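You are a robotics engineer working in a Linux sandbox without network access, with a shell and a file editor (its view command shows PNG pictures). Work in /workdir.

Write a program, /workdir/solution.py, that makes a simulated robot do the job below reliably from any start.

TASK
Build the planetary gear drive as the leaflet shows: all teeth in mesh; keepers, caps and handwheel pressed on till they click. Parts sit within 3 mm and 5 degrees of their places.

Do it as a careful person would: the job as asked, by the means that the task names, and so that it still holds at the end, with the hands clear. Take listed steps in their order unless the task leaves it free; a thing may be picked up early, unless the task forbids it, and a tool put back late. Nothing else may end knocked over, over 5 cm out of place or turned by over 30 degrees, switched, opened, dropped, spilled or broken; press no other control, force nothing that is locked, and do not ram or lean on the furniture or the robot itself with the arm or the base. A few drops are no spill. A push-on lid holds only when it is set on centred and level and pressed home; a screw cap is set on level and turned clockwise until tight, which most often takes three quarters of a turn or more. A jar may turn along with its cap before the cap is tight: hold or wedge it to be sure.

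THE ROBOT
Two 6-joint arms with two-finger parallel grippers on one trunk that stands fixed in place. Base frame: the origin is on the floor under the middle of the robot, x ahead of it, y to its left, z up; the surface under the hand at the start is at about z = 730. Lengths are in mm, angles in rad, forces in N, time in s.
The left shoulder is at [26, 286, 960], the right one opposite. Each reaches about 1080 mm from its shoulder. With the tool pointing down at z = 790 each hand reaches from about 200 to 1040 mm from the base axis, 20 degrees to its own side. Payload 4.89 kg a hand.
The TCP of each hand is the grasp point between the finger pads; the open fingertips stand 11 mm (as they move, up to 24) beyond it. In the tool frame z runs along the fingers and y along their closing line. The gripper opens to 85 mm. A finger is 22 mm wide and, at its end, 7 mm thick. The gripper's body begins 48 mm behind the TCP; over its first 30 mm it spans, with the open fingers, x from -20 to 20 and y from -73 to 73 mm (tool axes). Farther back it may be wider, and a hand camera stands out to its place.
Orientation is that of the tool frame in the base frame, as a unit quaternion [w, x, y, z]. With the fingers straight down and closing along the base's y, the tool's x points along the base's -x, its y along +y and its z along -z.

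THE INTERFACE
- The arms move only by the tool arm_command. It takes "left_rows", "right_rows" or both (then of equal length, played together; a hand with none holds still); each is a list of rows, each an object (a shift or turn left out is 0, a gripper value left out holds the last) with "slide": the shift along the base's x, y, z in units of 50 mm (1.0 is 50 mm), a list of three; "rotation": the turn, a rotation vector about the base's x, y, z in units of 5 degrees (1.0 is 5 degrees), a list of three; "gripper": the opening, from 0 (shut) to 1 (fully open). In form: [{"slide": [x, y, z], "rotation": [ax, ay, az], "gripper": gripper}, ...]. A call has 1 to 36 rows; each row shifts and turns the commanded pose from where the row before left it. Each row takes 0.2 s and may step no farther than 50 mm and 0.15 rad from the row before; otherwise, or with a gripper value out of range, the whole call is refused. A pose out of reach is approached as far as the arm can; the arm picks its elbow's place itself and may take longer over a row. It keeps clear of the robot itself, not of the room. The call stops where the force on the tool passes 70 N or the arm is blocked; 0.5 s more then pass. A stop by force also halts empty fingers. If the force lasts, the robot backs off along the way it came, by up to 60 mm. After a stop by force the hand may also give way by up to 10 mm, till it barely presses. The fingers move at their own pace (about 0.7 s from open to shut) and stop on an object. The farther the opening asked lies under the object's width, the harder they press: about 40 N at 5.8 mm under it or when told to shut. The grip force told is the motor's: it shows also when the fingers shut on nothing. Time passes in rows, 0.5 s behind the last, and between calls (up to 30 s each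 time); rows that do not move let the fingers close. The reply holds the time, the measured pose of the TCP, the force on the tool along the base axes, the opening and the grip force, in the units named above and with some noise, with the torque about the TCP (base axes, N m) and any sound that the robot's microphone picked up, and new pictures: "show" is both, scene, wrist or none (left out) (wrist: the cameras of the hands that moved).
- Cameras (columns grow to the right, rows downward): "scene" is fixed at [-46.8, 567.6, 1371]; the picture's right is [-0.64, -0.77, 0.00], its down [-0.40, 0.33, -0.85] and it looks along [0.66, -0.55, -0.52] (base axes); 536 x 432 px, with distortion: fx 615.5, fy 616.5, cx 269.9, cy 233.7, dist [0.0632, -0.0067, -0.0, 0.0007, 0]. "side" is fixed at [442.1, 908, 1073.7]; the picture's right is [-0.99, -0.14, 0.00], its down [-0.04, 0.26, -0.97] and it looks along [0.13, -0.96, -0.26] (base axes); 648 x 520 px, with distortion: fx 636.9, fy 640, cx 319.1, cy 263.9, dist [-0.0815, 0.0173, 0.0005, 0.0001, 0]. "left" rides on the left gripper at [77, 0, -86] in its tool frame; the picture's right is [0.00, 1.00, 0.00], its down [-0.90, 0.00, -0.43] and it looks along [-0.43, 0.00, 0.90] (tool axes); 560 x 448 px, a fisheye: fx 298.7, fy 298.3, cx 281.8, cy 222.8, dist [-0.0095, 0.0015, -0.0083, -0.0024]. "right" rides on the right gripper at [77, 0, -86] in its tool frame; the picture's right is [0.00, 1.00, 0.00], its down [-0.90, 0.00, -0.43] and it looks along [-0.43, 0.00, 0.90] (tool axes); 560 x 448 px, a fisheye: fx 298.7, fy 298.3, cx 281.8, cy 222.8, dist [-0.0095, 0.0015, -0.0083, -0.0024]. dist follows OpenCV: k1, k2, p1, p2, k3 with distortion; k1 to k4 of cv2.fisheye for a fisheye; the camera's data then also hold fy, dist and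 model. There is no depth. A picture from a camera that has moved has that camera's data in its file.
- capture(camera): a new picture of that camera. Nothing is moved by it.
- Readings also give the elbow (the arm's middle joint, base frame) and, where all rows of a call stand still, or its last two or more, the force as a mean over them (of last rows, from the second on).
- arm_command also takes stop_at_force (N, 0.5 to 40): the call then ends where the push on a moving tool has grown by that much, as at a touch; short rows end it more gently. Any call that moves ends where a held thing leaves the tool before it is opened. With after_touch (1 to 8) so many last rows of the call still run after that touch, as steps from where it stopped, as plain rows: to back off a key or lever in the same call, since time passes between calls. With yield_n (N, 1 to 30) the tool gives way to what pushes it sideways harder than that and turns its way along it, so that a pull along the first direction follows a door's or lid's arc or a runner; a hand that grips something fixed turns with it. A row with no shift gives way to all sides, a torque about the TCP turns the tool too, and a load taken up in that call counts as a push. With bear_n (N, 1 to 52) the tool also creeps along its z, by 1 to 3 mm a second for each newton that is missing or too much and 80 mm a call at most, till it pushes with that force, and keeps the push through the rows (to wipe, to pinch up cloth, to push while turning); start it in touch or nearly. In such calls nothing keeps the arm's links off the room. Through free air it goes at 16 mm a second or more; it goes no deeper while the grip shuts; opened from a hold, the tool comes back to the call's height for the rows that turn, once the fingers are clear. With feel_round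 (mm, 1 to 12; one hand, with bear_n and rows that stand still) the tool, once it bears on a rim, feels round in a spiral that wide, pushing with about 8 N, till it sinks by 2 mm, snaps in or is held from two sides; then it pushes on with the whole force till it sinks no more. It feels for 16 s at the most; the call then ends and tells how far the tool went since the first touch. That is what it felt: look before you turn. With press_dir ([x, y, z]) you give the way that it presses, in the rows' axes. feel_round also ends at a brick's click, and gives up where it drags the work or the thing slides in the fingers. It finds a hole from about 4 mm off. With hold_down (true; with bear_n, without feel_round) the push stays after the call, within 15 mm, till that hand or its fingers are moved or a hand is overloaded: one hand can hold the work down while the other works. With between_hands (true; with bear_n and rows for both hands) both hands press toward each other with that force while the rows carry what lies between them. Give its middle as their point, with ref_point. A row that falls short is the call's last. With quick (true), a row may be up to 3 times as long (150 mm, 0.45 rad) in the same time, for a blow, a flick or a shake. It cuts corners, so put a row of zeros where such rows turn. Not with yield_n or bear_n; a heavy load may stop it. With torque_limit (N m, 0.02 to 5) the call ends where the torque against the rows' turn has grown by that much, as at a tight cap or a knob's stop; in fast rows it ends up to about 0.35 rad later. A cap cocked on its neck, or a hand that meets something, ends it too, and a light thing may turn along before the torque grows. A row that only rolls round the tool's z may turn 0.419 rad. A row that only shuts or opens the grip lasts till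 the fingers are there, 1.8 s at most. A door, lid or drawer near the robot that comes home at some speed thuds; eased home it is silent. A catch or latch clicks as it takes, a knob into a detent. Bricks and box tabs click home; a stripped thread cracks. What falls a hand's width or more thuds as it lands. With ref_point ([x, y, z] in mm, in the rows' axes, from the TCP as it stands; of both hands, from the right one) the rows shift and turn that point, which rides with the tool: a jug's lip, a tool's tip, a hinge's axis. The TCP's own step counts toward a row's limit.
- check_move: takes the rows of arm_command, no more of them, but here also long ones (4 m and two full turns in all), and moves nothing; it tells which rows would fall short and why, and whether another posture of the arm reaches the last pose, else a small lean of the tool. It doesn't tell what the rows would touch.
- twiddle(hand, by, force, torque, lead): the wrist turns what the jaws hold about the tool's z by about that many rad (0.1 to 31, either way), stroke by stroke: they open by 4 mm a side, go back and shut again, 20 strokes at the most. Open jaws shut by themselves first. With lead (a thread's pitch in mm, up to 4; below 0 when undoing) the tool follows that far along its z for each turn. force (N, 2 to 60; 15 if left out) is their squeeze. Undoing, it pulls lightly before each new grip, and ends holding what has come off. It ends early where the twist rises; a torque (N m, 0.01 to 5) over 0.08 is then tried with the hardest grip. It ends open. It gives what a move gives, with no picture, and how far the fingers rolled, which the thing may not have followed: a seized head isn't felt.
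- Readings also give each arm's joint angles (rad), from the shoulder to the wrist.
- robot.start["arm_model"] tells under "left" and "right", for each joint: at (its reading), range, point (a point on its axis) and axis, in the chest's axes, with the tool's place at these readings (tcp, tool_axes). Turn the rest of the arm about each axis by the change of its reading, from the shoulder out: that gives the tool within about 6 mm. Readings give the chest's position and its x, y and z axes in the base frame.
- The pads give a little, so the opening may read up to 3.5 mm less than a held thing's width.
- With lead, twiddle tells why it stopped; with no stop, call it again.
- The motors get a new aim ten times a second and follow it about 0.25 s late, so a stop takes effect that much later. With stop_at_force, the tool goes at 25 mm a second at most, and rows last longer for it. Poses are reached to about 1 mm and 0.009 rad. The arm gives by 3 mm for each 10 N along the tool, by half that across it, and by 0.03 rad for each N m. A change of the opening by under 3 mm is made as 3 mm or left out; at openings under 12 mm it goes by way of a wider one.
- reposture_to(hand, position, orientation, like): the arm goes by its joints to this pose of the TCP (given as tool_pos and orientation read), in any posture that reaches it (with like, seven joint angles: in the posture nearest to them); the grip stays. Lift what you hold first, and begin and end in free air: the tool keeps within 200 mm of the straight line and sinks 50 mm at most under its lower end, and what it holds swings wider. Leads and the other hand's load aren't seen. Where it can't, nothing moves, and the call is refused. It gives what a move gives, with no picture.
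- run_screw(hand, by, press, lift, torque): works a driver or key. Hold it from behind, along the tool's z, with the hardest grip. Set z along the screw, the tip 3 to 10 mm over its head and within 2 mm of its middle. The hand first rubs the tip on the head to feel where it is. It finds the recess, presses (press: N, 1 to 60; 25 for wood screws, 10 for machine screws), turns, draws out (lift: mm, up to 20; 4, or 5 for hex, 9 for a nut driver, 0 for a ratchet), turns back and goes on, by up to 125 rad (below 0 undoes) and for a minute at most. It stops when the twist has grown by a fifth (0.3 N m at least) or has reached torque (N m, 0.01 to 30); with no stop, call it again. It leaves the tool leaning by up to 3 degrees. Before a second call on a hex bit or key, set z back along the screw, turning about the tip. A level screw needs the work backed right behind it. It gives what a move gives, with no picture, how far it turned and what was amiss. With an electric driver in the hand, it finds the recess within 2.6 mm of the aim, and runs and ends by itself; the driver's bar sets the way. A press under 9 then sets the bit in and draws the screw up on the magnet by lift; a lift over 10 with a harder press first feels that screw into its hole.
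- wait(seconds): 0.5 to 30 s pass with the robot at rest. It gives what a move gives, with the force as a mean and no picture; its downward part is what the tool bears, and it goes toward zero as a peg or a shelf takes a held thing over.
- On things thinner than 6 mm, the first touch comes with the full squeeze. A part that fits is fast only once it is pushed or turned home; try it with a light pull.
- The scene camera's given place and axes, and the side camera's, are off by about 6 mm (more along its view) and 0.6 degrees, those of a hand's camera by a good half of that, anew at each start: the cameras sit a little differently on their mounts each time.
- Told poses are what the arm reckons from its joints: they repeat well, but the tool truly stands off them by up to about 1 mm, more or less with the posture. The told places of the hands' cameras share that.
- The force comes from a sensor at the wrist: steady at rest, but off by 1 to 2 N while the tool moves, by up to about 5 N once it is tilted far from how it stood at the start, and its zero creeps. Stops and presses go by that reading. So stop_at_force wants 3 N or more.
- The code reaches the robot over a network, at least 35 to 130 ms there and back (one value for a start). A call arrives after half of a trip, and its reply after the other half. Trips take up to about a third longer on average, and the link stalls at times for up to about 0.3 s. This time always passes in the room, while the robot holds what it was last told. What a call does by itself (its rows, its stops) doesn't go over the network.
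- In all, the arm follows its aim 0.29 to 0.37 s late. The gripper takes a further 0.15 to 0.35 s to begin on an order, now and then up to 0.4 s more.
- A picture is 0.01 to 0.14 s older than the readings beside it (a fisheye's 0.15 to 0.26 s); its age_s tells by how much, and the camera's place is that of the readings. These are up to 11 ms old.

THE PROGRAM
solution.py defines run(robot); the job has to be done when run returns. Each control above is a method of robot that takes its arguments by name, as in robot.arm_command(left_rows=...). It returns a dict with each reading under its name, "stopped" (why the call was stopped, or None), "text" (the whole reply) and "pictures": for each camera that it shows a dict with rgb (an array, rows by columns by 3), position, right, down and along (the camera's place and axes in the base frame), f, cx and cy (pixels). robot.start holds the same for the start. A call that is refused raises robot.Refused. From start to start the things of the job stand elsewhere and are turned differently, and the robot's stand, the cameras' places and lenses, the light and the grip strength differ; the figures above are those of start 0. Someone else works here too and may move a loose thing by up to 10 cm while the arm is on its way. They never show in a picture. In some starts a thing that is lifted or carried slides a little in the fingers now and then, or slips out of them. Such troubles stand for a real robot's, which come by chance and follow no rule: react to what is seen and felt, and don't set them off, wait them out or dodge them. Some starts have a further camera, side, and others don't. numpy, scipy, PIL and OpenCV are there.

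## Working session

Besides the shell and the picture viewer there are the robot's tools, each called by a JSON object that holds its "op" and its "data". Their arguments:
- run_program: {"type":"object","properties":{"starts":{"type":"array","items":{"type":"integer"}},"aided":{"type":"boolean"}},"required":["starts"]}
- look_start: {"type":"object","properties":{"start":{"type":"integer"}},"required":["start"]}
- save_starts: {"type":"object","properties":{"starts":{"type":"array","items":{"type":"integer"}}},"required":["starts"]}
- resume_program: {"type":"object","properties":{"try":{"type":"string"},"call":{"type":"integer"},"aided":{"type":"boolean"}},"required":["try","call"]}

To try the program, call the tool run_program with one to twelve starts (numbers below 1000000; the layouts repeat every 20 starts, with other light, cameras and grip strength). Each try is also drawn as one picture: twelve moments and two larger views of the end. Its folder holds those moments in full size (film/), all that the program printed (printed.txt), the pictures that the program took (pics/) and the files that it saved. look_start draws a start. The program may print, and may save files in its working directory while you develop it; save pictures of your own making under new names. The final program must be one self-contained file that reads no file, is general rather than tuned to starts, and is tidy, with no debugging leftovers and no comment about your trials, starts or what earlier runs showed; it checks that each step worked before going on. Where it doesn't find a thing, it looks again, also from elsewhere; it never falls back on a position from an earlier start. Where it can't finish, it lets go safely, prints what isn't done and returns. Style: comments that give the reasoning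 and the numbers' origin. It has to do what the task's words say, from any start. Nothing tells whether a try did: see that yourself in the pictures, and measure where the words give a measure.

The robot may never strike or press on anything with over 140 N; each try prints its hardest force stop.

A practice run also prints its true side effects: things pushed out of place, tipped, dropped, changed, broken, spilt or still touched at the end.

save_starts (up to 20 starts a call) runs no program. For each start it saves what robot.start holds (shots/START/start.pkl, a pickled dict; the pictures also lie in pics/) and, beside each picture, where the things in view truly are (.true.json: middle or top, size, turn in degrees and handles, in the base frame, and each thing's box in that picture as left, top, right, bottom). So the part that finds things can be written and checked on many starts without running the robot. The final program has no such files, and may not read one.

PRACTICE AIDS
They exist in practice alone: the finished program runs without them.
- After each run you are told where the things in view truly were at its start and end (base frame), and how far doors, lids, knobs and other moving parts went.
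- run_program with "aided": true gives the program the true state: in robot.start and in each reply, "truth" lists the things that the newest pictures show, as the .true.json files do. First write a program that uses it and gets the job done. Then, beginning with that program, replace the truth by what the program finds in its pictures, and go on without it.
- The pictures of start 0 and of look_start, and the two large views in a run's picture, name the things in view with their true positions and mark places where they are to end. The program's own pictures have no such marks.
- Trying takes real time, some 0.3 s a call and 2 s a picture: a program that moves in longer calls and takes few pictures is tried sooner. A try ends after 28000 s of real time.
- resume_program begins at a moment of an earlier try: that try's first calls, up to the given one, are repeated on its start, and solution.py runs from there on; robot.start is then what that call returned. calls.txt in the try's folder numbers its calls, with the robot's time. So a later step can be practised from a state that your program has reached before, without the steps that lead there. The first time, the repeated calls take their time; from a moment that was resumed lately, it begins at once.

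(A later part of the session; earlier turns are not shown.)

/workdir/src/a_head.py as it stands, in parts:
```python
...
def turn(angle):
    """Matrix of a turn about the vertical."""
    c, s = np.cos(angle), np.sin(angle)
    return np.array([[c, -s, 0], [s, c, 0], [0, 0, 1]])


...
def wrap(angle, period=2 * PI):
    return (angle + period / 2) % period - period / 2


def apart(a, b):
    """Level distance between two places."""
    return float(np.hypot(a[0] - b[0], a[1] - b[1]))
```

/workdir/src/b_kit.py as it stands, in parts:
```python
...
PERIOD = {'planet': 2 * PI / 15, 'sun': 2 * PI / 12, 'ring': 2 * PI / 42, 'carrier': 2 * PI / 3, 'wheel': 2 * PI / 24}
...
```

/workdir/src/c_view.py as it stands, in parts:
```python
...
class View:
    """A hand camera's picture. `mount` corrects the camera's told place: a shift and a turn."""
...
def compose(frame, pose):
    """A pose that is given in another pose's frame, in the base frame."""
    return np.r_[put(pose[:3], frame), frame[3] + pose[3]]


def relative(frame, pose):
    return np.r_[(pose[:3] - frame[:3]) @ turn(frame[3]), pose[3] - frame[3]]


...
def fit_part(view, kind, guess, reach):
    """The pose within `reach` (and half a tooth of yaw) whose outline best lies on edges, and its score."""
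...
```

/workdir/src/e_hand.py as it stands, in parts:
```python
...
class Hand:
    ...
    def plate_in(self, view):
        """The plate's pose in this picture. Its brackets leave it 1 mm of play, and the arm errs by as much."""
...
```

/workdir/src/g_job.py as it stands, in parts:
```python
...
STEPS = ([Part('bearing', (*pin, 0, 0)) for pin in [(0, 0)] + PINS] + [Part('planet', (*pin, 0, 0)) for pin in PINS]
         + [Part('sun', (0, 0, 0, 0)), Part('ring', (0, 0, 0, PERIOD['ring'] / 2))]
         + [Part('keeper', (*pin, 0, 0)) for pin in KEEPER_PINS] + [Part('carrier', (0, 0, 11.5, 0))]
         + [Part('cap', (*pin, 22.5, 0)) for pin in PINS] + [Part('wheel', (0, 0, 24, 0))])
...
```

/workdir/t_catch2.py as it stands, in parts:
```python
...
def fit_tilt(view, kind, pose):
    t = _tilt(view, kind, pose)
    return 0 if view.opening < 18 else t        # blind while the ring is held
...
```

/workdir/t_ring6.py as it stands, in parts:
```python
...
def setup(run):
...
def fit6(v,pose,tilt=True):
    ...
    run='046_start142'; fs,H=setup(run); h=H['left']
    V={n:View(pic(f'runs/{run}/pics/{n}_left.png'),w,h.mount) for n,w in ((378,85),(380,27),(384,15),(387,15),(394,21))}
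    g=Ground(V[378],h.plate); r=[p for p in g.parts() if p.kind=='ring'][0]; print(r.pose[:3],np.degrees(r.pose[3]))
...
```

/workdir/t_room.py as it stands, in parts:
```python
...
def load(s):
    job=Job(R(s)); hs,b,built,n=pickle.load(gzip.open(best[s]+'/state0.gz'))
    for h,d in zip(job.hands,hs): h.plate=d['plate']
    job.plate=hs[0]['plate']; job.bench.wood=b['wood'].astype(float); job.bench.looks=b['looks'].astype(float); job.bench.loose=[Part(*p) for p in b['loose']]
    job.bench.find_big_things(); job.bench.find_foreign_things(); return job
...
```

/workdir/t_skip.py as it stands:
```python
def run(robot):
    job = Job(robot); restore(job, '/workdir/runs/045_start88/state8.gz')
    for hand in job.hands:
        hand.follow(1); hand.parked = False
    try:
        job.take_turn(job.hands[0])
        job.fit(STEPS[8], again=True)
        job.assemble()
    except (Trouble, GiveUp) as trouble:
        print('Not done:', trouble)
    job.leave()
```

{"op": "run_program", "data": {"starts": [150,151,152,153,154,155,156,157,158,159]}}

```text
start 150: the program ran to its end; ended at 762 s after 397 calls; force stops 0; side effects: none; picture: runs/052_start150/film.png
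truly, at the start (base frame, mm): ball bearing middle [883.0, -69.0, 735.0], turned -127.0 degrees; ball bearing middle [480.0, -333.0, 735.0], turned -142.0 degrees; ball bearing middle [481.0, -75.0, 735.0], turned 17.0 degrees; ball bearing middle [671.0, -343.0, 735.0], turned 36.0 degrees; planet gear middle [695.0, 235.0, 736.0], turned 146.0 degrees; planet gear middle [595.0, 39.0, 736.0], turned -143.0 degrees; planet gear middle [682.0, 99.0, 736.0], turned -156.0 degrees; sun gear middle [886.0, -147.0, 747.0], turned -158.0 degrees; ring gear middle [866.0, 125.0, 736.0], turned -90.0 degrees; planet carrier middle [824.0, -266.0, 735.0], turned 1.0 degrees; pin cap middle [902.0, -244.0, 736.0], turned 51.0 degrees; pin cap middle [572.0, -498.0, 736.0], turned 77.0 degrees; pin cap middle [631.0, -434.0, 736.0], turned -35.0 degrees; ribbed handwheel middle [761.0, -491.0, 738.0], turned 14.0 degrees; ring keeper middle [752.0, 55.0, 740.0], turned 99.0 degrees; ring keeper middle [923.0, -338.0, 740.0], turned 140.0 degrees
truly, at the end (base frame, mm): ball bearing middle [704.0, -126.0, 743.0], turned -116.0 degrees; ball bearing middle [725.0, -90.0, 743.0], turned -143.0 degrees; ball bearing middle [705.0, -55.0, 743.0], turned 7.0 degrees; ball bearing middle [765.0, -90.0, 743.0], turned 36.0 degrees; planet gear middle [765.0, -90.0, 744.0], turned 145.0 degrees; planet gear middle [705.0, -126.0, 744.0], turned -116.0 degrees; planet gear middle [705.0, -55.0, 744.0], turned -167.0 degrees; sun gear middle [725.0, -90.0, 755.0], turned -152.0 degrees; ring gear middle [726.0, -91.0, 744.0], turned -59.0 degrees; planet carrier middle [720.0, -81.0, 754.0], turned 30.0 degrees; pin cap middle [704.0, -55.0, 767.0], turned 52.0 degrees; pin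 cap middle [704.0, -125.0, 767.0], turned 77.0 degrees; pin cap middle [765.0, -90.0, 767.0], turned -35.0 degrees; ribbed handwheel middle [725.0, -90.0, 770.0], turned 13.0 degrees; ring keeper middle [725.0, -7.0, 749.0], turned 100.0 degrees; ring keeper middle [725.0, -173.0, 749.0], turned 140.0 degrees
Step 9: the ring caught on a planet.
Step 14: the right arm: stopped in row 3 (right hand): the held thing left the tool; the commanded pose is now the measured one.
The drive is built.

start 151: the program ran to its end; ended at 646 s after 355 calls; force stops 0; side effects: none; picture: runs/052_start151/film.png
truly, at the start (base frame, mm): ball bearing middle [813.0, -283.0, 735.0], turned -147.0 degrees; ball bearing middle [741.0, -212.0, 735.0], turned -21.0 degrees; ball bearing middle [698.0, -134.0, 735.0], turned 90.0 degrees; ball bearing middle [495.0, -116.0, 735.0], turned -60.0 degrees; planet gear middle [638.0, 336.0, 736.0], turned 119.0 degrees; planet gear middle [630.0, 220.0, 736.0], turned 135.0 degrees; planet gear middle [393.0, 141.0, 736.0], turned 142.0 degrees; sun gear middle [801.0, 45.0, 747.0], turned -141.0 degrees; ring gear middle [776.0, 306.0, 736.0], turned 0.0 degrees; planet carrier middle [777.0, -129.0, 735.0], turned 9.0 degrees; pin cap middle [563.0, -234.0, 736.0], turned -107.0 degrees; pin cap middle [520.0, 0.0, 736.0], turned -83.0 degrees; pin cap middle [747.0, -385.0, 736.0], turned 48.0 degrees; ribbed handwheel middle [726.0, -311.0, 738.0], turned -93.0 degrees; ring keeper middle [609.0, -155.0, 740.0], turned 37.0 degrees; ring keeper middle [426.0, -394.0, 740.0], turned -85.0 degrees
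truly, at the end (base frame, mm): ball bearing middle [606.0, -25.0, 743.0], turned -133.0 degrees; ball bearing middle [606.0, 45.0, 743.0], turned -31.0 degrees; ball bearing middle [666.0, 10.0, 743.0], turned 76.0 degrees; ball bearing middle [626.0, 10.0, 743.0], turned -60.0 degrees; planet gear middle [606.0, -25.0, 744.0], turned 144.0 degrees; planet gear middle [606.0, 45.0, 744.0], turned 119.0 degrees; planet gear middle [666.0, 10.0, 744.0], turned 144.0 degrees; sun gear middle [626.0, 10.0, 755.0], turned -149.0 degrees; ring gear middle [626.0, 10.0, 744.0], turned -26.0 degrees; planet carrier middle [621.0, 19.0, 754.0], turned 30.0 degrees; pin cap middle [666.0, 10.0, 767.0], turned -107.0 degrees; pin cap middle [605.0, 45.0, 767.0], turned -83.0 degrees; pin cap middle [605.0, -25.0, 767.0], turned 48.0 degrees; ribbed handwheel middle [626.0, 10.0, 770.0], turned -91.0 degrees; ring keeper middle [626.0, 93.0, 749.0], turned 37.0 degrees; ring keeper middle [625.0, -73.0, 749.0], turned -85.0 degrees
Step 2: the bearing is no longer where it was seen.
The drive is built.

start 152: the program ran to its end; ended at 692 s after 369 calls; force stops 0; side effects: none; picture: runs/052_start152/film.png
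truly, at the start (base frame, mm): ball bearing middle [498.0, -294.0, 735.0], turned -103.0 degrees; ball bearing middle [755.0, -190.0, 735.0], turned -170.0 degrees; ball bearing middle [388.0, -226.0, 735.0], turned -68.0 degrees; ball bearing middle [585.0, -162.0, 735.0], turned 98.0 degrees; planet gear middle [441.0, 21.0, 736.0], turned 103.0 degrees; planet gear middle [448.0, 210.0, 736.0], turned -140.0 degrees; planet gear middle [546.0, 231.0, 736.0], turned -52.0 degrees; sun gear middle [487.0, 372.0, 747.0], turned -93.0 degrees; ring gear middle [705.0, 246.0, 736.0], turned -86.0 degrees; planet carrier middle [735.0, -277.0, 735.0], turned -13.0 degrees; pin cap middle [547.0, -360.0, 736.0], turned 148.0 degrees; pin cap middle [440.0, -104.0, 736.0], turned 94.0 degrees; pin cap middle [764.0, -9.0, 736.0], turned -59.0 degrees; ribbed handwheel middle [721.0, 60.0, 738.0], turned -143.0 degrees; ring keeper middle [486.0, -211.0, 740.0], turned -93.0 degrees; ring keeper middle [726.0, -59.0, 740.0], turned -5.0 degrees
truly, at the end (base frame, mm): ball bearing middle [576.0, 9.0, 743.0], turned -101.0 degrees; ball bearing middle [555.0, -25.0, 743.0], turned -161.0 degrees; ball bearing middle [556.0, 45.0, 743.0], turned -78.0 degrees; ball bearing middle [616.0, 9.0, 743.0], turned 98.0 degrees; planet gear middle [616.0, 9.0, 744.0], turned 95.0 degrees; planet gear middle [555.0, -26.0, 744.0], turned -120.0 degrees; planet gear middle [556.0, 44.0, 744.0], turned -71.0 degrees; sun gear middle [576.0, 9.0, 755.0], turned -91.0 degrees; ring gear middle [575.0, 9.0, 744.0], turned -112.0 degrees; planet carrier middle [570.0, 18.0, 754.0], turned 30.0 degrees; pin cap middle [555.0, -26.0, 767.0], turned 148.0 degrees; pin cap middle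 [555.0, 45.0, 767.0], turned 94.0 degrees; pin cap middle [616.0, 9.0, 767.0], turned -59.0 degrees; ribbed handwheel middle [576.0, 9.0, 770.0], turned -137.0 degrees; ring keeper middle [576.0, -74.0, 749.0], turned -93.0 degrees; ring keeper middle [575.0, 92.0, 749.0], turned -6.0 degrees
Step 9: the fingers closed to 6 mm on the ring.
The drive is built.

start 153: the program ran to its end; ended at 666 s after 368 calls; force stops 0; side effects: none; picture: runs/052_start153/film.png
truly, at the start (base frame, mm): ball bearing middle [618.0, -189.0, 735.0], turned 110.0 degrees; ball bearing middle [427.0, -319.0, 735.0], turned -34.0 degrees; ball bearing middle [520.0, -299.0, 735.0], turned -60.0 degrees; ball bearing middle [598.0, -241.0, 735.0], turned 150.0 degrees; planet gear middle [576.0, 178.0, 736.0], turned -84.0 degrees; planet gear middle [337.0, 141.0, 736.0], turned 9.0 degrees; planet gear middle [500.0, 247.0, 736.0], turned 26.0 degrees; sun gear middle [431.0, 48.0, 747.0], turned 150.0 degrees; ring gear middle [704.0, 238.0, 736.0], turned 96.0 degrees; planet carrier middle [670.0, -349.0, 735.0], turned -53.0 degrees; pin cap middle [427.0, -126.0, 736.0], turned 39.0 degrees; pin cap middle [814.0, -49.0, 736.0], turned -81.0 degrees; pin cap middle [615.0, -128.0, 736.0], turned -24.0 degrees; ribbed handwheel middle [784.0, 23.0, 738.0], turned -86.0 degrees; ring keeper middle [510.0, 56.0, 740.0], turned 90.0 degrees; ring keeper middle [744.0, -109.0, 740.0], turned -71.0 degrees
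truly, at the end (base frame, mm): ball bearing middle [666.0, 10.0, 743.0], turned 111.0 degrees; ball bearing middle [605.0, -25.0, 743.0], turned -12.0 degrees; ball bearing middle [626.0, 10.0, 743.0], turned -60.0 degrees; ball bearing middle [605.0, 45.0, 743.0], turned 141.0 degrees; planet gear middle [605.0, 44.0, 744.0], turned -96.0 degrees; planet gear middle [667.0, 9.0, 744.0], turned 0.0 degrees; planet gear middle [606.0, -25.0, 744.0], turned 48.0 degrees; sun gear middle [626.0, 9.0, 755.0], turned 150.0 degrees; ring gear middle [626.0, 9.0, 744.0], turned 120.0 degrees; planet carrier middle [636.0, 9.0, 754.0], turned -90.0 degrees; pin cap middle [605.0, -25.0, 767.0], turned 39.0 degrees; pin cap middle [605.0, 45.0, 767.0], turned -82.0 degrees; pin cap middle [666.0, 10.0, 767.0], turned -23.0 degrees; ribbed handwheel middle [626.0, 9.0, 770.0], turned -93.0 degrees; ring keeper middle [625.0, 93.0, 749.0], turned 90.0 degrees; ring keeper middle [626.0, -73.0, 749.0], turned -71.0 degrees
Step 4: the fingers closed to 12 mm on the bearing.
The drive is built.

start 154: the program ran to its end; ended at 783 s after 420 calls; force stops 0; side effects: none; picture: runs/052_start154/film.png
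truly, at the start (base frame, mm): ball bearing middle [463.0, -27.0, 735.0], turned -77.0 degrees; ball bearing middle [800.0, -167.0, 735.0], turned -106.0 degrees; ball bearing middle [635.0, -236.0, 735.0], turned 179.0 degrees; ball bearing middle [549.0, -151.0, 735.0], turned -159.0 degrees; planet gear middle [549.0, 263.0, 736.0], turned -107.0 degrees; planet gear middle [397.0, 83.0, 736.0], turned 32.0 degrees; planet gear middle [503.0, 39.0, 736.0], turned 98.0 degrees; sun gear middle [700.0, 354.0, 747.0], turned -19.0 degrees; ring gear middle [690.0, 215.0, 736.0], turned 2.0 degrees; planet carrier middle [745.0, -259.0, 735.0], turned -81.0 degrees; pin cap middle [463.0, -162.0, 736.0], turned 45.0 degrees; pin cap middle [634.0, -169.0, 736.0], turned 84.0 degrees; pin cap middle [543.0, -288.0, 736.0], turned 114.0 degrees; ribbed handwheel middle [607.0, -309.0, 738.0], turned -121.0 degrees; ring keeper middle [419.0, -88.0, 740.0], turned 106.0 degrees; ring keeper middle [773.0, -67.0, 740.0], turned -72.0 degrees
truly, at the end (base frame, mm): ball bearing middle [666.0, 11.0, 743.0], turned -46.0 degrees; ball bearing middle [605.0, -24.0, 743.0], turned -86.0 degrees; ball bearing middle [626.0, 11.0, 743.0], turned -169.0 degrees; ball bearing middle [605.0, 46.0, 743.0], turned -162.0 degrees; planet gear middle [666.0, 11.0, 744.0], turned -102.0 degrees; planet gear middle [606.0, -24.0, 744.0], turned 42.0 degrees; planet gear middle [606.0, 46.0, 744.0], turned 68.0 degrees; sun gear middle [626.0, 11.0, 755.0], turned -24.0 degrees; ring gear middle [626.0, 10.0, 744.0], turned -122.0 degrees; planet carrier middle [636.0, 11.0, 754.0], turned -90.0 degrees; pin cap middle [605.0, -24.0, 767.0], turned 45.0 degrees; pin cap middle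 [666.0, 11.0, 767.0], turned 84.0 degrees; pin cap middle [605.0, 46.0, 767.0], turned 114.0 degrees; ribbed handwheel middle [626.0, 11.0, 770.0], turned -121.0 degrees; ring keeper middle [625.0, 94.0, 749.0], turned 103.0 degrees; ring keeper middle [626.0, -72.0, 749.0], turned -72.0 degrees
Step 3: the fingers closed to 13 mm on the bearing.
Step 9: the ring is not seen at its place.
The drive is built.

start 155: the program ran to its end; ended at 669 s after 366 calls; force stops 0; side effects: none; picture: runs/052_start155/film.png
truly, at the start (base frame, mm): ball bearing middle [461.0, -162.0, 735.0], turned 43.0 degrees; ball bearing middle [759.0, -95.0, 735.0], turned -138.0 degrees; ball bearing middle [442.0, -336.0, 735.0], turned -46.0 degrees; ball bearing middle [431.0, -43.0, 735.0], turned 130.0 degrees; planet gear middle [374.0, 271.0, 736.0], turned 36.0 degrees; planet gear middle [471.0, 144.0, 736.0], turned 161.0 degrees; planet gear middle [587.0, 149.0, 736.0], turned -31.0 degrees; sun gear middle [710.0, 24.0, 747.0], turned -40.0 degrees; ring gear middle [716.0, 175.0, 736.0], turned -90.0 degrees; planet carrier middle [732.0, -334.0, 735.0], turned -171.0 degrees; pin cap middle [305.0, -16.0, 736.0], turned 146.0 degrees; pin cap middle [442.0, 82.0, 736.0], turned 63.0 degrees; pin cap middle [705.0, -75.0, 736.0], turned -114.0 degrees; ribbed handwheel middle [617.0, -388.0, 738.0], turned 115.0 degrees; ring keeper middle [657.0, -179.0, 740.0], turned -111.0 degrees; ring keeper middle [412.0, 33.0, 740.0], turned -5.0 degrees
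truly, at the end (base frame, mm): ball bearing middle [576.0, -40.0, 743.0], turned 42.0 degrees; ball bearing middle [556.0, -75.0, 743.0], turned -127.0 degrees; ball bearing middle [616.0, -40.0, 743.0], turned -46.0 degrees; ball bearing middle [555.0, -5.0, 743.0], turned 120.0 degrees; planet gear middle [617.0, -40.0, 744.0], turned 49.0 degrees; planet gear middle [556.0, -5.0, 744.0], turned 145.0 degrees; planet gear middle [556.0, -75.0, 744.0], turned 1.0 degrees; sun gear middle [576.0, -40.0, 755.0], turned -30.0 degrees; ring gear middle [576.0, -40.0, 744.0], turned -111.0 degrees; planet carrier middle [571.0, -49.0, 754.0], turned 150.0 degrees; pin cap middle [555.0, -75.0, 767.0], turned 146.0 degrees; pin cap middle [616.0, -40.0, 767.0], turned 64.0 degrees; pin cap middle [555.0, -5.0, 767.0], turned -114.0 degrees; ribbed handwheel middle [576.0, -40.0, 770.0], turned 119.0 degrees; ring keeper middle [576.0, -123.0, 749.0], turned -60.0 degrees; ring keeper middle [575.0, 43.0, 749.0], turned -6.0 degrees
Step 9: the fingers closed to 7 mm on the ring.
The drive is built.

start 156: the program ran to its end; ended at 611 s after 339 calls; force stops 0; side effects: none; picture: runs/052_start156/film.png
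truly, at the start (base frame, mm): ball bearing middle [527.0, -259.0, 735.0], turned 151.0 degrees; ball bearing middle [629.0, -203.0, 735.0], turned 158.0 degrees; ball bearing middle [764.0, -208.0, 735.0], turned 82.0 degrees; ball bearing middle [508.0, -145.0, 735.0], turned 132.0 degrees; planet gear middle [619.0, 118.0, 736.0], turned -81.0 degrees; planet gear middle [465.0, 1.0, 736.0], turned -180.0 degrees; planet gear middle [534.0, -2.0, 736.0], turned 176.0 degrees; sun gear middle [548.0, 182.0, 747.0], turned -24.0 degrees; ring gear middle [798.0, 239.0, 736.0], turned 1.0 degrees; planet carrier middle [819.0, -325.0, 735.0], turned -79.0 degrees; pin cap middle [819.0, -197.0, 736.0], turned -152.0 degrees; pin cap middle [787.0, -52.0, 736.0], turned -146.0 degrees; pin cap middle [564.0, -89.0, 736.0], turned -35.0 degrees; ribbed handwheel middle [619.0, -278.0, 738.0], turned 1.0 degrees; ring keeper middle [572.0, -335.0, 740.0], turned -157.0 degrees; ring keeper middle [836.0, -124.0, 740.0], turned 80.0 degrees
truly, at the end (base frame, mm): ball bearing middle [716.0, -40.0, 743.0], turned 151.0 degrees; ball bearing middle [655.0, -75.0, 743.0], turned 168.0 degrees; ball bearing middle [655.0, -5.0, 743.0], turned 72.0 degrees; ball bearing middle [675.0, -40.0, 743.0], turned 131.0 degrees; planet gear middle [655.0, -76.0, 744.0], turned -73.0 degrees; planet gear middle [716.0, -40.0, 744.0], turned -168.0 degrees; planet gear middle [655.0, -5.0, 744.0], turned 143.0 degrees; sun gear middle [676.0, -41.0, 755.0], turned -29.0 degrees; ring gear middle [676.0, -40.0, 744.0], turned -26.0 degrees; planet carrier middle [686.0, -40.0, 754.0], turned -90.0 degrees; pin cap middle [655.0, -5.0, 767.0], turned -153.0 degrees; pin cap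 middle [655.0, -75.0, 767.0], turned -147.0 degrees; pin cap middle [716.0, -40.0, 767.0], turned -34.0 degrees; ribbed handwheel middle [676.0, -41.0, 770.0], turned -2.0 degrees; ring keeper middle [675.0, 43.0, 749.0], turned -157.0 degrees; ring keeper middle [675.0, -123.0, 749.0], turned 80.0 degrees
The drive is built.

start 157: the program ran to its end; ended at 655 s after 344 calls; force stops 0; side effects: none; picture: runs/052_start157/film.png
truly, at the start (base frame, mm): ball bearing middle [632.0, -156.0, 735.0], turned -110.0 degrees; ball bearing middle [514.0, 37.0, 735.0], turned 32.0 degrees; ball bearing middle [504.0, -65.0, 735.0], turned 81.0 degrees; ball bearing middle [534.0, -304.0, 735.0], turned -45.0 degrees; planet gear middle [849.0, 18.0, 736.0], turned -103.0 degrees; planet gear middle [598.0, 289.0, 736.0], turned -86.0 degrees; planet gear middle [451.0, 177.0, 736.0], turned -131.0 degrees; sun gear middle [596.0, 372.0, 747.0], turned -176.0 degrees; ring gear middle [793.0, 226.0, 736.0], turned -96.0 degrees; planet carrier middle [744.0, -305.0, 735.0], turned -92.0 degrees; pin cap middle [562.0, -187.0, 736.0], turned -96.0 degrees; pin cap middle [507.0, -364.0, 736.0], turned 173.0 degrees; pin cap middle [467.0, -95.0, 736.0], turned 5.0 degrees; ribbed handwheel middle [581.0, -246.0, 738.0], turned -80.0 degrees; ring keeper middle [794.0, -126.0, 740.0], turned 72.0 degrees; ring keeper middle [651.0, -249.0, 740.0], turned -117.0 degrees
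truly, at the end (base frame, mm): ball bearing middle [655.0, -25.0, 743.0], turned -100.0 degrees; ball bearing middle [655.0, 45.0, 743.0], turned 22.0 degrees; ball bearing middle [715.0, 10.0, 743.0], turned 80.0 degrees; ball bearing middle [675.0, 10.0, 743.0], turned -45.0 degrees; planet gear middle [715.0, 10.0, 744.0], turned -95.0 degrees; planet gear middle [655.0, -25.0, 744.0], turned -71.0 degrees; planet gear middle [655.0, 45.0, 744.0], turned -144.0 degrees; sun gear middle [675.0, 10.0, 755.0], turned 179.0 degrees; ring gear middle [675.0, 10.0, 744.0], turned -120.0 degrees; planet carrier middle [685.0, 10.0, 754.0], turned -90.0 degrees; pin cap middle [655.0, -25.0, 767.0], turned -96.0 degrees; pin cap middle [654.0, 45.0, 767.0], turned 173.0 degrees; pin cap middle [715.0, 10.0, 767.0], turned 5.0 degrees; ribbed handwheel middle [675.0, 10.0, 770.0], turned -76.0 degrees; ring keeper middle [675.0, 93.0, 749.0], turned 72.0 degrees; ring keeper middle [675.0, -73.0, 749.0], turned -117.0 degrees
The drive is built.

start 158: the program ran to its end; ended at 629 s after 335 calls; force stops 0; side effects: none; picture: runs/052_start158/film.png
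truly, at the start (base frame, mm): ball bearing middle [374.0, -18.0, 735.0], turned -47.0 degrees; ball bearing middle [486.0, -231.0, 735.0], turned 107.0 degrees; ball bearing middle [529.0, -184.0, 735.0], turned 86.0 degrees; ball bearing middle [706.0, -195.0, 735.0], turned -130.0 degrees; planet gear middle [299.0, 56.0, 736.0], turned -147.0 degrees; planet gear middle [461.0, 130.0, 736.0], turned -73.0 degrees; planet gear middle [706.0, -58.0, 736.0], turned -155.0 degrees; sun gear middle [651.0, 100.0, 747.0], turned -80.0 degrees; ring gear middle [674.0, 222.0, 736.0], turned -95.0 degrees; planet carrier middle [710.0, -319.0, 735.0], turned -157.0 degrees; pin cap middle [505.0, -353.0, 736.0], turned 173.0 degrees; pin cap middle [537.0, -407.0, 736.0], turned -138.0 degrees; pin cap middle [667.0, -415.0, 736.0], turned 59.0 degrees; ribbed handwheel middle [597.0, -231.0, 738.0], turned -142.0 degrees; ring keeper middle [575.0, -455.0, 740.0], turned -158.0 degrees; ring keeper middle [366.0, -126.0, 740.0], turned -126.0 degrees
truly, at the end (base frame, mm): ball bearing middle [555.0, -5.0, 743.0], turned -57.0 degrees; ball bearing middle [575.0, -40.0, 743.0], turned 108.0 degrees; ball bearing middle [616.0, -39.0, 743.0], turned 87.0 degrees; ball bearing middle [555.0, -75.0, 743.0], turned -120.0 degrees; planet gear middle [556.0, -75.0, 744.0], turned -119.0 degrees; planet gear middle [616.0, -40.0, 744.0], turned -71.0 degrees; planet gear middle [555.0, -5.0, 744.0], turned -168.0 degrees; sun gear middle [575.0, -40.0, 755.0], turned -90.0 degrees; ring gear middle [576.0, -40.0, 744.0], turned -68.0 degrees; planet carrier middle [571.0, -48.0, 754.0], turned 150.0 degrees; pin cap middle [555.0, -75.0, 767.0], turned 173.0 degrees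; pin cap middle [616.0, -40.0, 767.0], turned -138.0 degrees; pin cap middle [555.0, -5.0, 767.0], turned 59.0 degrees; ribbed handwheel middle [575.0, -40.0, 770.0], turned -137.0 degrees; ring keeper middle [575.0, -123.0, 749.0], turned -158.0 degrees; ring keeper middle [575.0, 43.0, 749.0], turned -126.0 degrees
The drive is built.

start 159: the program ran to its end; ended at 752 s after 392 calls; force stops 0; side effects: none; picture: runs/052_start159/film.png
truly, at the start (base frame, mm): ball bearing middle [320.0, -299.0, 735.0], turned 49.0 degrees; ball bearing middle [719.0, -105.0, 735.0], turned -159.0 degrees; ball bearing middle [548.0, -361.0, 735.0], turned -131.0 degrees; ball bearing middle [585.0, -221.0, 735.0], turned 49.0 degrees; planet gear middle [513.0, 343.0, 736.0], turned -37.0 degrees; planet gear middle [307.0, 86.0, 736.0], turned -37.0 degrees; planet gear middle [398.0, -55.0, 736.0], turned -40.0 degrees; sun gear middle [469.0, 213.0, 747.0], turned 47.0 degrees; ring gear middle [703.0, 208.0, 736.0], turned -83.0 degrees; planet carrier middle [727.0, -319.0, 735.0], turned 64.0 degrees; pin cap middle [714.0, -205.0, 736.0], turned 92.0 degrees; pin cap middle [683.0, 12.0, 736.0], turned 167.0 degrees; pin cap middle [491.0, -182.0, 736.0], turned 111.0 degrees; ribbed handwheel middle [542.0, -298.0, 738.0], turned 174.0 degrees; ring keeper middle [752.0, -40.0, 740.0], turned -102.0 degrees; ring keeper middle [458.0, -270.0, 740.0], turned 133.0 degrees
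truly, at the end (base frame, mm): ball bearing middle [576.0, -40.0, 743.0], turned 50.0 degrees; ball bearing middle [556.0, -75.0, 743.0], turned -148.0 degrees; ball bearing middle [616.0, -40.0, 743.0], turned -128.0 degrees; ball bearing middle [555.0, -5.0, 743.0], turned 40.0 degrees; planet gear middle [556.0, -5.0, 744.0], turned -73.0 degrees; planet gear middle [617.0, -40.0, 744.0], turned -49.0 degrees; planet gear middle [556.0, -75.0, 744.0], turned -25.0 degrees; sun gear middle [576.0, -40.0, 755.0], turned 60.0 degrees; ring gear middle [576.0, -40.0, 744.0], turned -112.0 degrees; planet carrier middle [570.0, -32.0, 754.0], turned 30.0 degrees; pin cap middle [555.0, -75.0, 767.0], turned 93.0 degrees; pin cap middle [555.0, -5.0, 767.0], turned 167.0 degrees; pin cap middle [616.0, -40.0, 767.0], turned 71.0 degrees; ribbed handwheel middle [576.0, -40.0, 770.0], turned 179.0 degrees; ring keeper middle [576.0, -123.0, 749.0], turned -102.0 degrees; ring keeper middle [575.0, 43.0, 749.0], turned 118.0 degrees
Step 2: the right arm: stopped in row 3 (right hand): the held thing left the tool; the commanded pose is now the measured one.
Step 9: the ring slid in the fingers.
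The drive is built.
```

```bash
cd /workdir && cat > /tmp/y.py <<'E'
import sys; sys.path.insert(0,'/workdir')
from t_tilt import *
rows=[]
for run in ('052_start150','052_start154'):
    fs,H=setup(run); ims=[]
    for f in fs[len(fs)*50//100:]:
        if 'left' not in f: continue
        h=H['left']; v=View(pic(f),15,h.mount)
        if 55<apart(v.hand,h.plate)<80 and v.hand[2]<900:
            p=h.plate_in(v); goal=compose(p,STEPS[8].pose)
            seen,e=fit_part(v,'ring',goal,4)
            low=v.hand[2]<830
            print(run,os.path.basename(f),'z %.0f'%v.hand[2],(seen-goal)[:2],'yaw %.1f e %.2f tilt %.1f'%(np.degrees(seen[3]-goal[3]),e,np.degrees(fit_tilt(v,'ring',goal))) if low else '')
            im=v.rgb[:,:,::-1].copy(); cv2.putText(im,run[-3:]+' '+os.path.basename(f),(5,20),0,0.7,(0,255,255),2); ims.append(cv2.resize(im,(380,304)))
        if apart(v.hand,h.plate)<8 and abs(v.hand[2]-828)<4:
            v=View(pic(f),85,h.mount); p=h.plate_in(v)
            print(run,os.path.basename(f),'planets',[round(float(np.degrees(fit_part(v,'planet',compose(p,s.pose),2)[0][3]-p[3])),1) for s in STEPS[4:7]])
    ims=(ims+[0*ims[0]]*5)[:5]; rows.append(np.hstack(ims))
cv2.imwrite('v/a.png',np.vstack(rows))
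E
python3 /tmp/y.py; for r in 152 155 153 154; do ls runs/052_start$r/pics/*.png | xargs -n1 basename | sed 's/_left.png/L/; s/_right.png/R/' | tr '\n' ' ' | cut -c1-700; echo; done
```

```text
052_start150 247_left.png z 859 [-5.24 -2.96] 
052_start150 250_left.png z 765 [ 2.16 -0.33] yaw 0.9 e 0.26 tilt 4.7
052_start150 259_left.png planets [0.9, -0.8, 0.7]
052_start150 272_left.png planets [0.6, -0.4, 0.7]
052_start150 283_left.png z 859 [ 1.16 -1.06] 
052_start150 287_left.png z 764 [ 1.14 -0.43] yaw 0.4 e 0.67 tilt 0.2
052_start150 290_left.png z 814 [ 1.06 -0.48] yaw 0.5 e 0.70 tilt 0.4
052_start154 242_left.png planets [1.0, -0.5, 0.1]
052_start154 253_left.png planets [10.9, -0.5, 0.0]
052_start154 262_left.png planets [0.9, -0.6, 0.0]
052_start154 274_left.png z 859 [-4.01  4.16] 
052_start154 282_left.png z 765 [-0.62  2.51] yaw -1.2 e 0.57 tilt 0.2
052_start154 285_left.png z 814 [-0.68  2.12] yaw -1.3 e 0.67 tilt 0.5
052_start154 287_left.png planets [-1.3, -4.1, -8.4]
052_start154 322_left.png planets [-1.6, -3.9, -6.1]
052_start154 333_left.png z 859 [1.03 4.15] 
052_start154 336_left.png z 765 [-0.16 -1.16] yaw -1.6 e 0.55 tilt 0.5
052_start154 340_left.png z 814 [ 0.1  -0.59] yaw -1.4 e 0.65 tilt 0.4
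000L 000R 000_scene.png 000_side.png 009L 011L 014L 016L 019L 022L 024L 027L 029L 032L 035L 037L 040L 049R 051R 054R 056R 059R 062R 064R 067R 069R 072R 074R 077R 079R 082R 084R 089R 093R 100R 102R 105R 109R 113R 120R 122R 125R 129R 133R 139R 141R 143R 148R 151R 158R 162L 164L 169L 172L 178L 180L 182L 187L 190L 195L 198L 200L 204L 207L 213L 215L 217L 220L 224L 227L 233L 235L 237L 239L 244L 248L 250L 252L 254L 257L 259L 261L 263L 265L 270L 273L 276L 279L 281L 284L 288L 291L 298L 301R 303R 307R 310R 319R 321R 323R 327R 331R 340R 343L 346L 350L 353L 359L 362R 365R 369R 372R 377R 379R 381R 386R 389R 395R 398L 400L 405L 408L 415L 

000L 000R 000_scene.png 000_side.png 009L 011L 014L 016L 019L 022L 024L 027L 029L 032L 034L 037L 040L 049R 051R 054R 056R 059R 062R 064R 067R 069R 072R 074R 077R 079R 082R 084R 089R 092R 100R 102R 105R 109R 113R 120R 122R 125R 129R 133R 139R 141R 143R 148R 151R 158R 161L 163L 168L 171L 177L 179L 181L 186L 189L 195L 197L 199L 204L 207L 212L 215L 218R 220R 225R 228R 233R 235R 239L 241L 245L 250L 252L 254L 256L 258L 260L 263L 265L 267L 271L 275L 278L 281L 283L 285L 290L 293L 299L 302R 305R 309R 312R 321R 323R 325R 329R 332R 338R 341L 343L 347L 350L 357L 360R 362R 366R 369R 376R 378R 380R 384R 387R 393R 395R 397R 401R 404R 412R 

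000L 000R 000_scene.png 000_side.png 009L 011L 014L 016L 019L 022L 024L 027L 029L 032L 035L 037L 040L 049R 051R 054R 057R 059R 062R 065R 067R 070R 072R 075R 077R 080R 082R 085R 090R 093R 100R 102R 105R 109R 113R 120R 122R 125R 129R 133R 140R 142R 144R 149R 153R 156R 158R 160R 162R 164R 167R 169R 174R 177R 188R 192L 194L 199L 202L 207L 210L 212L 216L 219L 225L 227L 229L 233L 237L 242L 244L 246L 249L 253L 256L 261L 264L 266L 268L 272L 275L 279L 282L 284L 286L 291L 294L 300L 303R 306R 310R 313R 320R 323R 325R 329R 332R 342R 344R 346R 350R 353R 360R 363L 365L 369L 372L 378L 381R 383R 387R 390R 396R 399L 401L 405L 408L 415L 

000L 000R 000_scene.png 000_side.png 009L 011L 014L 016L 019L 022L 024L 027L 029L 032L 035L 037L 040L 049R 051R 054R 057R 059R 062R 065R 067R 070R 072R 075R 077R 080R 082R 085R 090R 093R 100R 103R 105R 110R 113R 120R 123R 125R 130R 134R 137R 139R 141R 143R 146R 148R 151R 155R 158R 167R 169R 171R 176R 179R 185R 188L 190L 195L 198L 203L 206L 208L 212L 215L 221L 223L 225L 230L 233L 239L 242L 244L 246L 250L 253L 260L 262L 264L 266L 271L 274L 282L 285L 287L 289L 291L 293L 295L 298L 311L 313L 315L 317L 319L 322L 324L 326L 330L 333L 336L 340L 343R 345R 349R 352R 360R 362R 364R 368R 371R 379R 381R 383R 387R 390R 396R 398R 400R 404R 407R 412R 414R 417R 421R 424R 429R 431R 433R 437R 441R 446R 448R 450
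```

View /workdir/v/a.png

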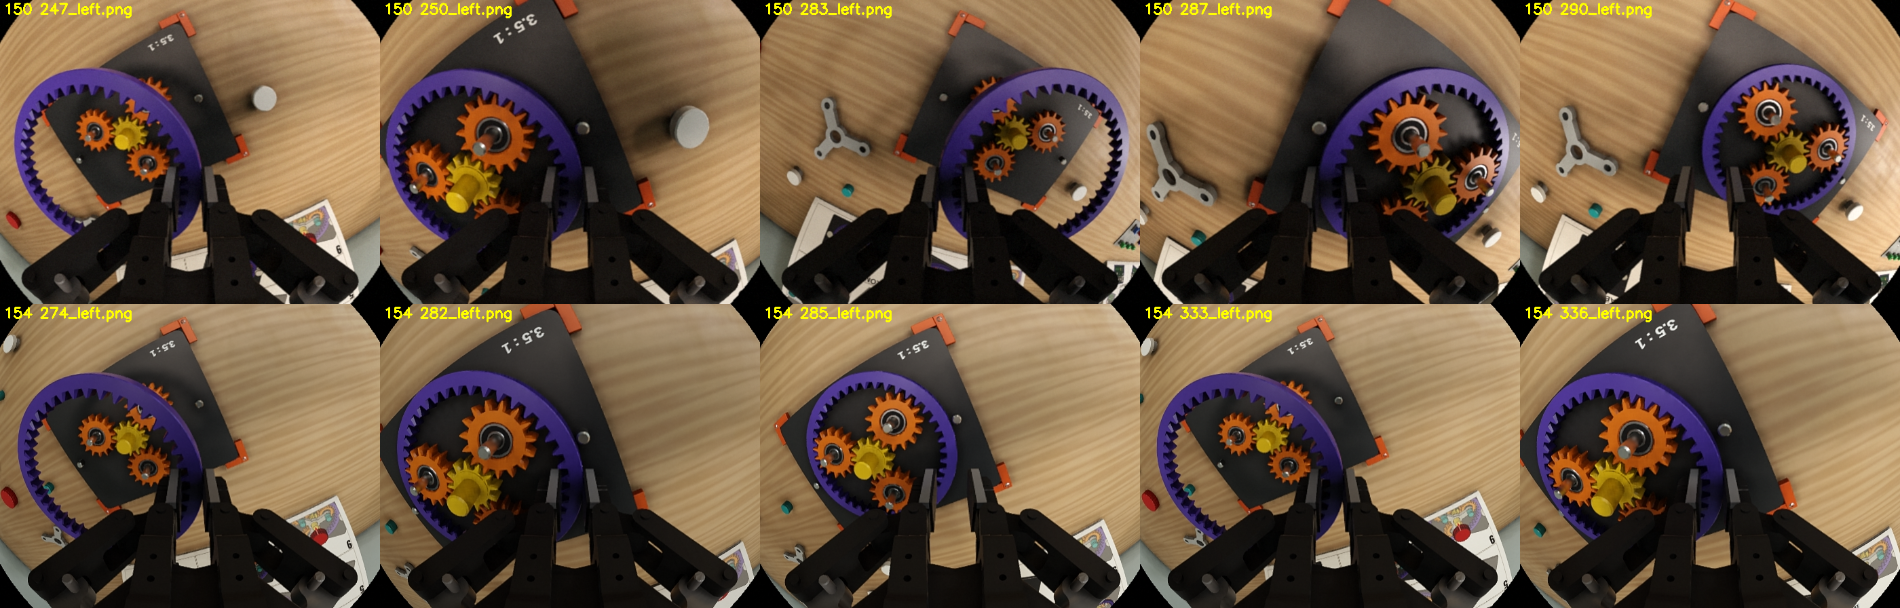

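```bash
cd /workdir && cat > /tmp/y.py <<'E'
import sys; sys.path.insert(0,'/workdir')
from t_tilt import *
for run in sys.argv[1:]:
    fs,H=setup(run); h=H['left']; L=[f for f in fs if 'left' in f]
    for i,f in enumerate(L):
        if i<20: continue
        v=View(pic(f),15,h.mount)
        if 55<apart(v.hand,h.plate)<80 and 850<v.hand[2]<870:
            g=View(pic(L[i-1]),15,h.mount)
            # ring in the gripped picture
            c=[fit_part(g,'ring',compose(g.hand,np.array([0,s*67.4,-26.7,0])),4) for s in (1,-1)]
            held,e=max(c,key=lambda r:r[1]); load=relative(g.hand,held)
            if e<0.35: continue
            for k in (-1,0,1):
                w=View(pic(L[i+k]),15,h.mount)
                if k==1 and w.hand[2]>790: continue
                m,R,s=fit6(w,compose(w.hand,load)); Rh=turn(w.hand[3]).T@R
                d=(m-w.hand[:3])@turn(w.hand[3])-load[:3]
                extra=''
                if k>=0:
                    p=h.plate_in(w); extra='plate change %s'%(p-h.plate)[:3]
                    if k==1: extra+=' aim error %s %.1f'%((compose(w.hand,load)-p)[:2],np.degrees(wrap(compose(w.hand,load)[3]-p[3]-PERIOD['ring']/2,PERIOD['ring'])))
                print(run[-3:],os.path.basename(L[i+k])[:3],'in hand',d,'yaw %.1f'%np.degrees(wrap(np.arctan2(Rh[1,0],Rh[0,0])-load[3],PERIOD['ring'])),'lean',np.degrees(Rh[:2,2]),'%.2f'%s,extra,flush=True)
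E
(python3 /tmp/y.py 052_start150 052_start151 052_start152 052_start153 052_start159 > /tmp/r1.txt 2>&1 & python3 /tmp/y.py 052_start154 052_start155 052_start156 052_start157 052_start158 > /tmp/r2.txt 2>&1; wait); cat /tmp/r1.txt /tmp/r2.txt
```

```text
150 243 in hand [-0.17  0.23  0.26] yaw 0.0 lean [0.09 0.09] 0.57 
150 247 in hand [ 0.01 -0.14  0.76] yaw -0.0 lean [-0.41  0.13] 0.57 plate change [ 0.34 -0.2   0.12]
150 250 in hand [-0.16  0.02  6.23] yaw 0.1 lean [0.44 4.69] 0.56 plate change [ 0.25 -0.09  0.08] aim error [ 0.98 -0.19] 0.2
150 280 in hand [-0.22 -0.5   1.01] yaw 0.2 lean [0.06 0.23] 0.55 
150 283 in hand [-0.08 -0.33  0.72] yaw 0.3 lean [-0.06  0.11] 0.62 plate change [ 0.35 -0.58  0.24]
150 287 in hand [-0.14 -0.44  0.77] yaw 0.4 lean [ 0.09 -0.02] 0.67 plate change [ 0.35 -0.28  0.19] aim error [ 1.08 -0.09] 0.0
151 262 in hand [-0.19  0.42  0.33] yaw 0.1 lean [0.04 0.05] 0.55 
151 265 in hand [ 0.03 -0.07  0.75] yaw -0.1 lean [0.06 0.33] 0.57 plate change [ 0.46 -0.17 -0.01]
151 269 in hand [-0.22  0.5   1.11] yaw 0.2 lean [-0.11  0.08] 0.58 plate change [ 0.8  -0.08  0.04] aim error [ 1.23 -0.44] 0.2
152 270 in hand [-0.14  0.5   0.96] yaw 0.1 lean [-0.25  0.06] 0.59 
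152 273 in hand [0.04 0.24 0.49] yaw -0.0 lean [-0.11 -0.36] 0.58 plate change [ 0.35 -0.27  0.06]
152 276 in hand [-0.    0.58  1.27] yaw 0.3 lean [-0.55 -0.11] 0.61 plate change [ 0.26 -0.06 -0.05] aim error [-0.1  -0.85] 0.2
153 272 in hand [ 0.03  0.17 -0.34] yaw -0.1 lean [-0.11  0.2 ] 0.56 
153 275 in hand [ 0.15  0.41 -0.24] yaw 0.1 lean [-0.08 -0.06] 0.60 plate change [-0.07 -0.33 -0.  ]
153 279 in hand [ 0.16  0.13 -0.15] yaw 0.0 lean [-0.24 -0.05] 0.61 plate change [-0.15 -0.15  0.03] aim error [ 0.84 -0.4 ] 0.2
159 269 in hand [-0.1  -0.34  1.01] yaw 0.2 lean [-0.23  0.19] 0.57 
159 273 in hand [  0.15  -1.85 -12.46] yaw 0.4 lean [-1.75  9.2 ] 0.58 plate change [ 0.34 -0.58  0.15]
159 303 in hand [ 0.16 -0.85 -1.55] yaw -0.1 lean [-0.01  0.01] 0.53 
159 306 in hand [ 0.31 -0.94 -1.71] yaw -0.1 lean [ 0.07 -0.52] 0.53 plate change [ 0.54 -0.59 -0.21]
159 309 in hand [ 0.33 -0.65 -0.86] yaw 0.2 lean [-0.43 -0.13] 0.54 plate change [ 0.56 -0.56 -0.33] aim error [0.39 0.89] -0.3
154 271 in hand [-0.07  0.15  0.16] yaw 0.0 lean [-0.03  0.07] 0.58 
154 274 in hand [ 0.18 -0.42 -0.43] yaw -1.7 lean [-0.25 -0.28] 0.57 plate change [ 0.57 -0.24  0.24]
154 282 in hand [-2.38  0.13  0.84] yaw -3.3 lean [ 0.06 -0.19] 0.60 plate change [-0.05  0.73  0.13] aim error [1.52 1.61] 1.9
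154 330 in hand [-0.08  0.09  0.07] yaw -0.0 lean [0.07 0.08] 0.60 
154 333 in hand [ 0.5  -0.29 -0.08] yaw -0.2 lean [-0.64  0.07] 0.58 plate change [-0.17  0.47  0.21]
154 336 in hand [ 0.3  -0.01  1.02] yaw 0.3 lean [-0.78  0.36] 0.62 plate change [-0.09  0.79  0.29] aim error [-0.18 -0.43] -1.7
155 271 in hand [-0.09  0.22  0.49] yaw 0.0 lean [-0.07  0.09] 0.56 
155 275 in hand [ 0.25 -0.1   0.49] yaw -0.2 lean [-0.19  0.  ] 0.54 plate change [ 0.56 -0.72  0.08]
155 278 in hand [-0.02  0.31  0.99] yaw 0.1 lean [-0.16  0.08] 0.56 plate change [ 0.61 -0.58  0.21] aim error [ 0.31 -0.1 ] 0.3
156 243 in hand [-0.08  0.27  0.46] yaw 0.1 lean [-0.05  0.05] 0.54 
156 247 in hand [-0.16 -0.21  0.89] yaw -0.2 lean [0.35 0.31] 0.53 plate change [ 0.63 -0.34  0.33]
156 250 in hand [-0.21  0.47  0.83] yaw 0.0 lean [-0.    0.04] 0.53 plate change [ 0.53 -0.04 -0.11] aim error [ 0.35 -0.31] -0.0
157 248 in hand [-0.04  0.   -0.05] yaw -0.0 lean [0.07 0.08] 0.56 
157 251 in hand [ 0.19 -0.15  0.18] yaw -0.1 lean [-0.28  0.05] 0.53 plate change [ 0.35 -0.56  0.08]
157 254 in hand [0.03 0.35 0.5 ] yaw 0.1 lean [-0.15 -0.02] 0.55 plate change [ 0.25 -0.07  0.11] aim error [ 0.34 -0.82] 0.3
158 243 in hand [-0.15 -0.17  0.48] yaw 0.1 lean [0.   0.21] 0.58 
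158 247 in hand [0.12 0.21 0.9 ] yaw 0.3 lean [-0.31 -0.35] 0.62 plate change [ 0.37 -0.06  0.26]
158 250 in hand [ 0.13 -0.13  0.54] yaw 0.1 lean [-0.06 -0.02] 0.66 plate change [ 0.23 -0.17  0.56] aim error [ 0.98 -0.  ] 0.5
```

```bash
cd /workdir && python3 - <<'E'
from PIL import Image, ImageDraw
sel=[('152',[237,239,244,250]),('155',[239,241,245,252]),('153',[142,144,149,156]),('154',[123,125,130,137])]
import glob
W,H=400,320
im=Image.new('RGB',(W*4,H*4))
for r,(s,ns) in enumerate(sel):
    for c,n in enumerate(ns):
        f=glob.glob(f'/workdir/runs/052_start{s}/pics/{n}_*.png')[0]
        t=Image.open(f).resize((W,H)); ImageDraw.Draw(t).text((4,4),s+' '+f.split('/')[-1],fill=(255,255,0))
        im.paste(t,(c*W,r*H))
im.save('/workdir/v/b.png')
E
```

```text
(no output)
```

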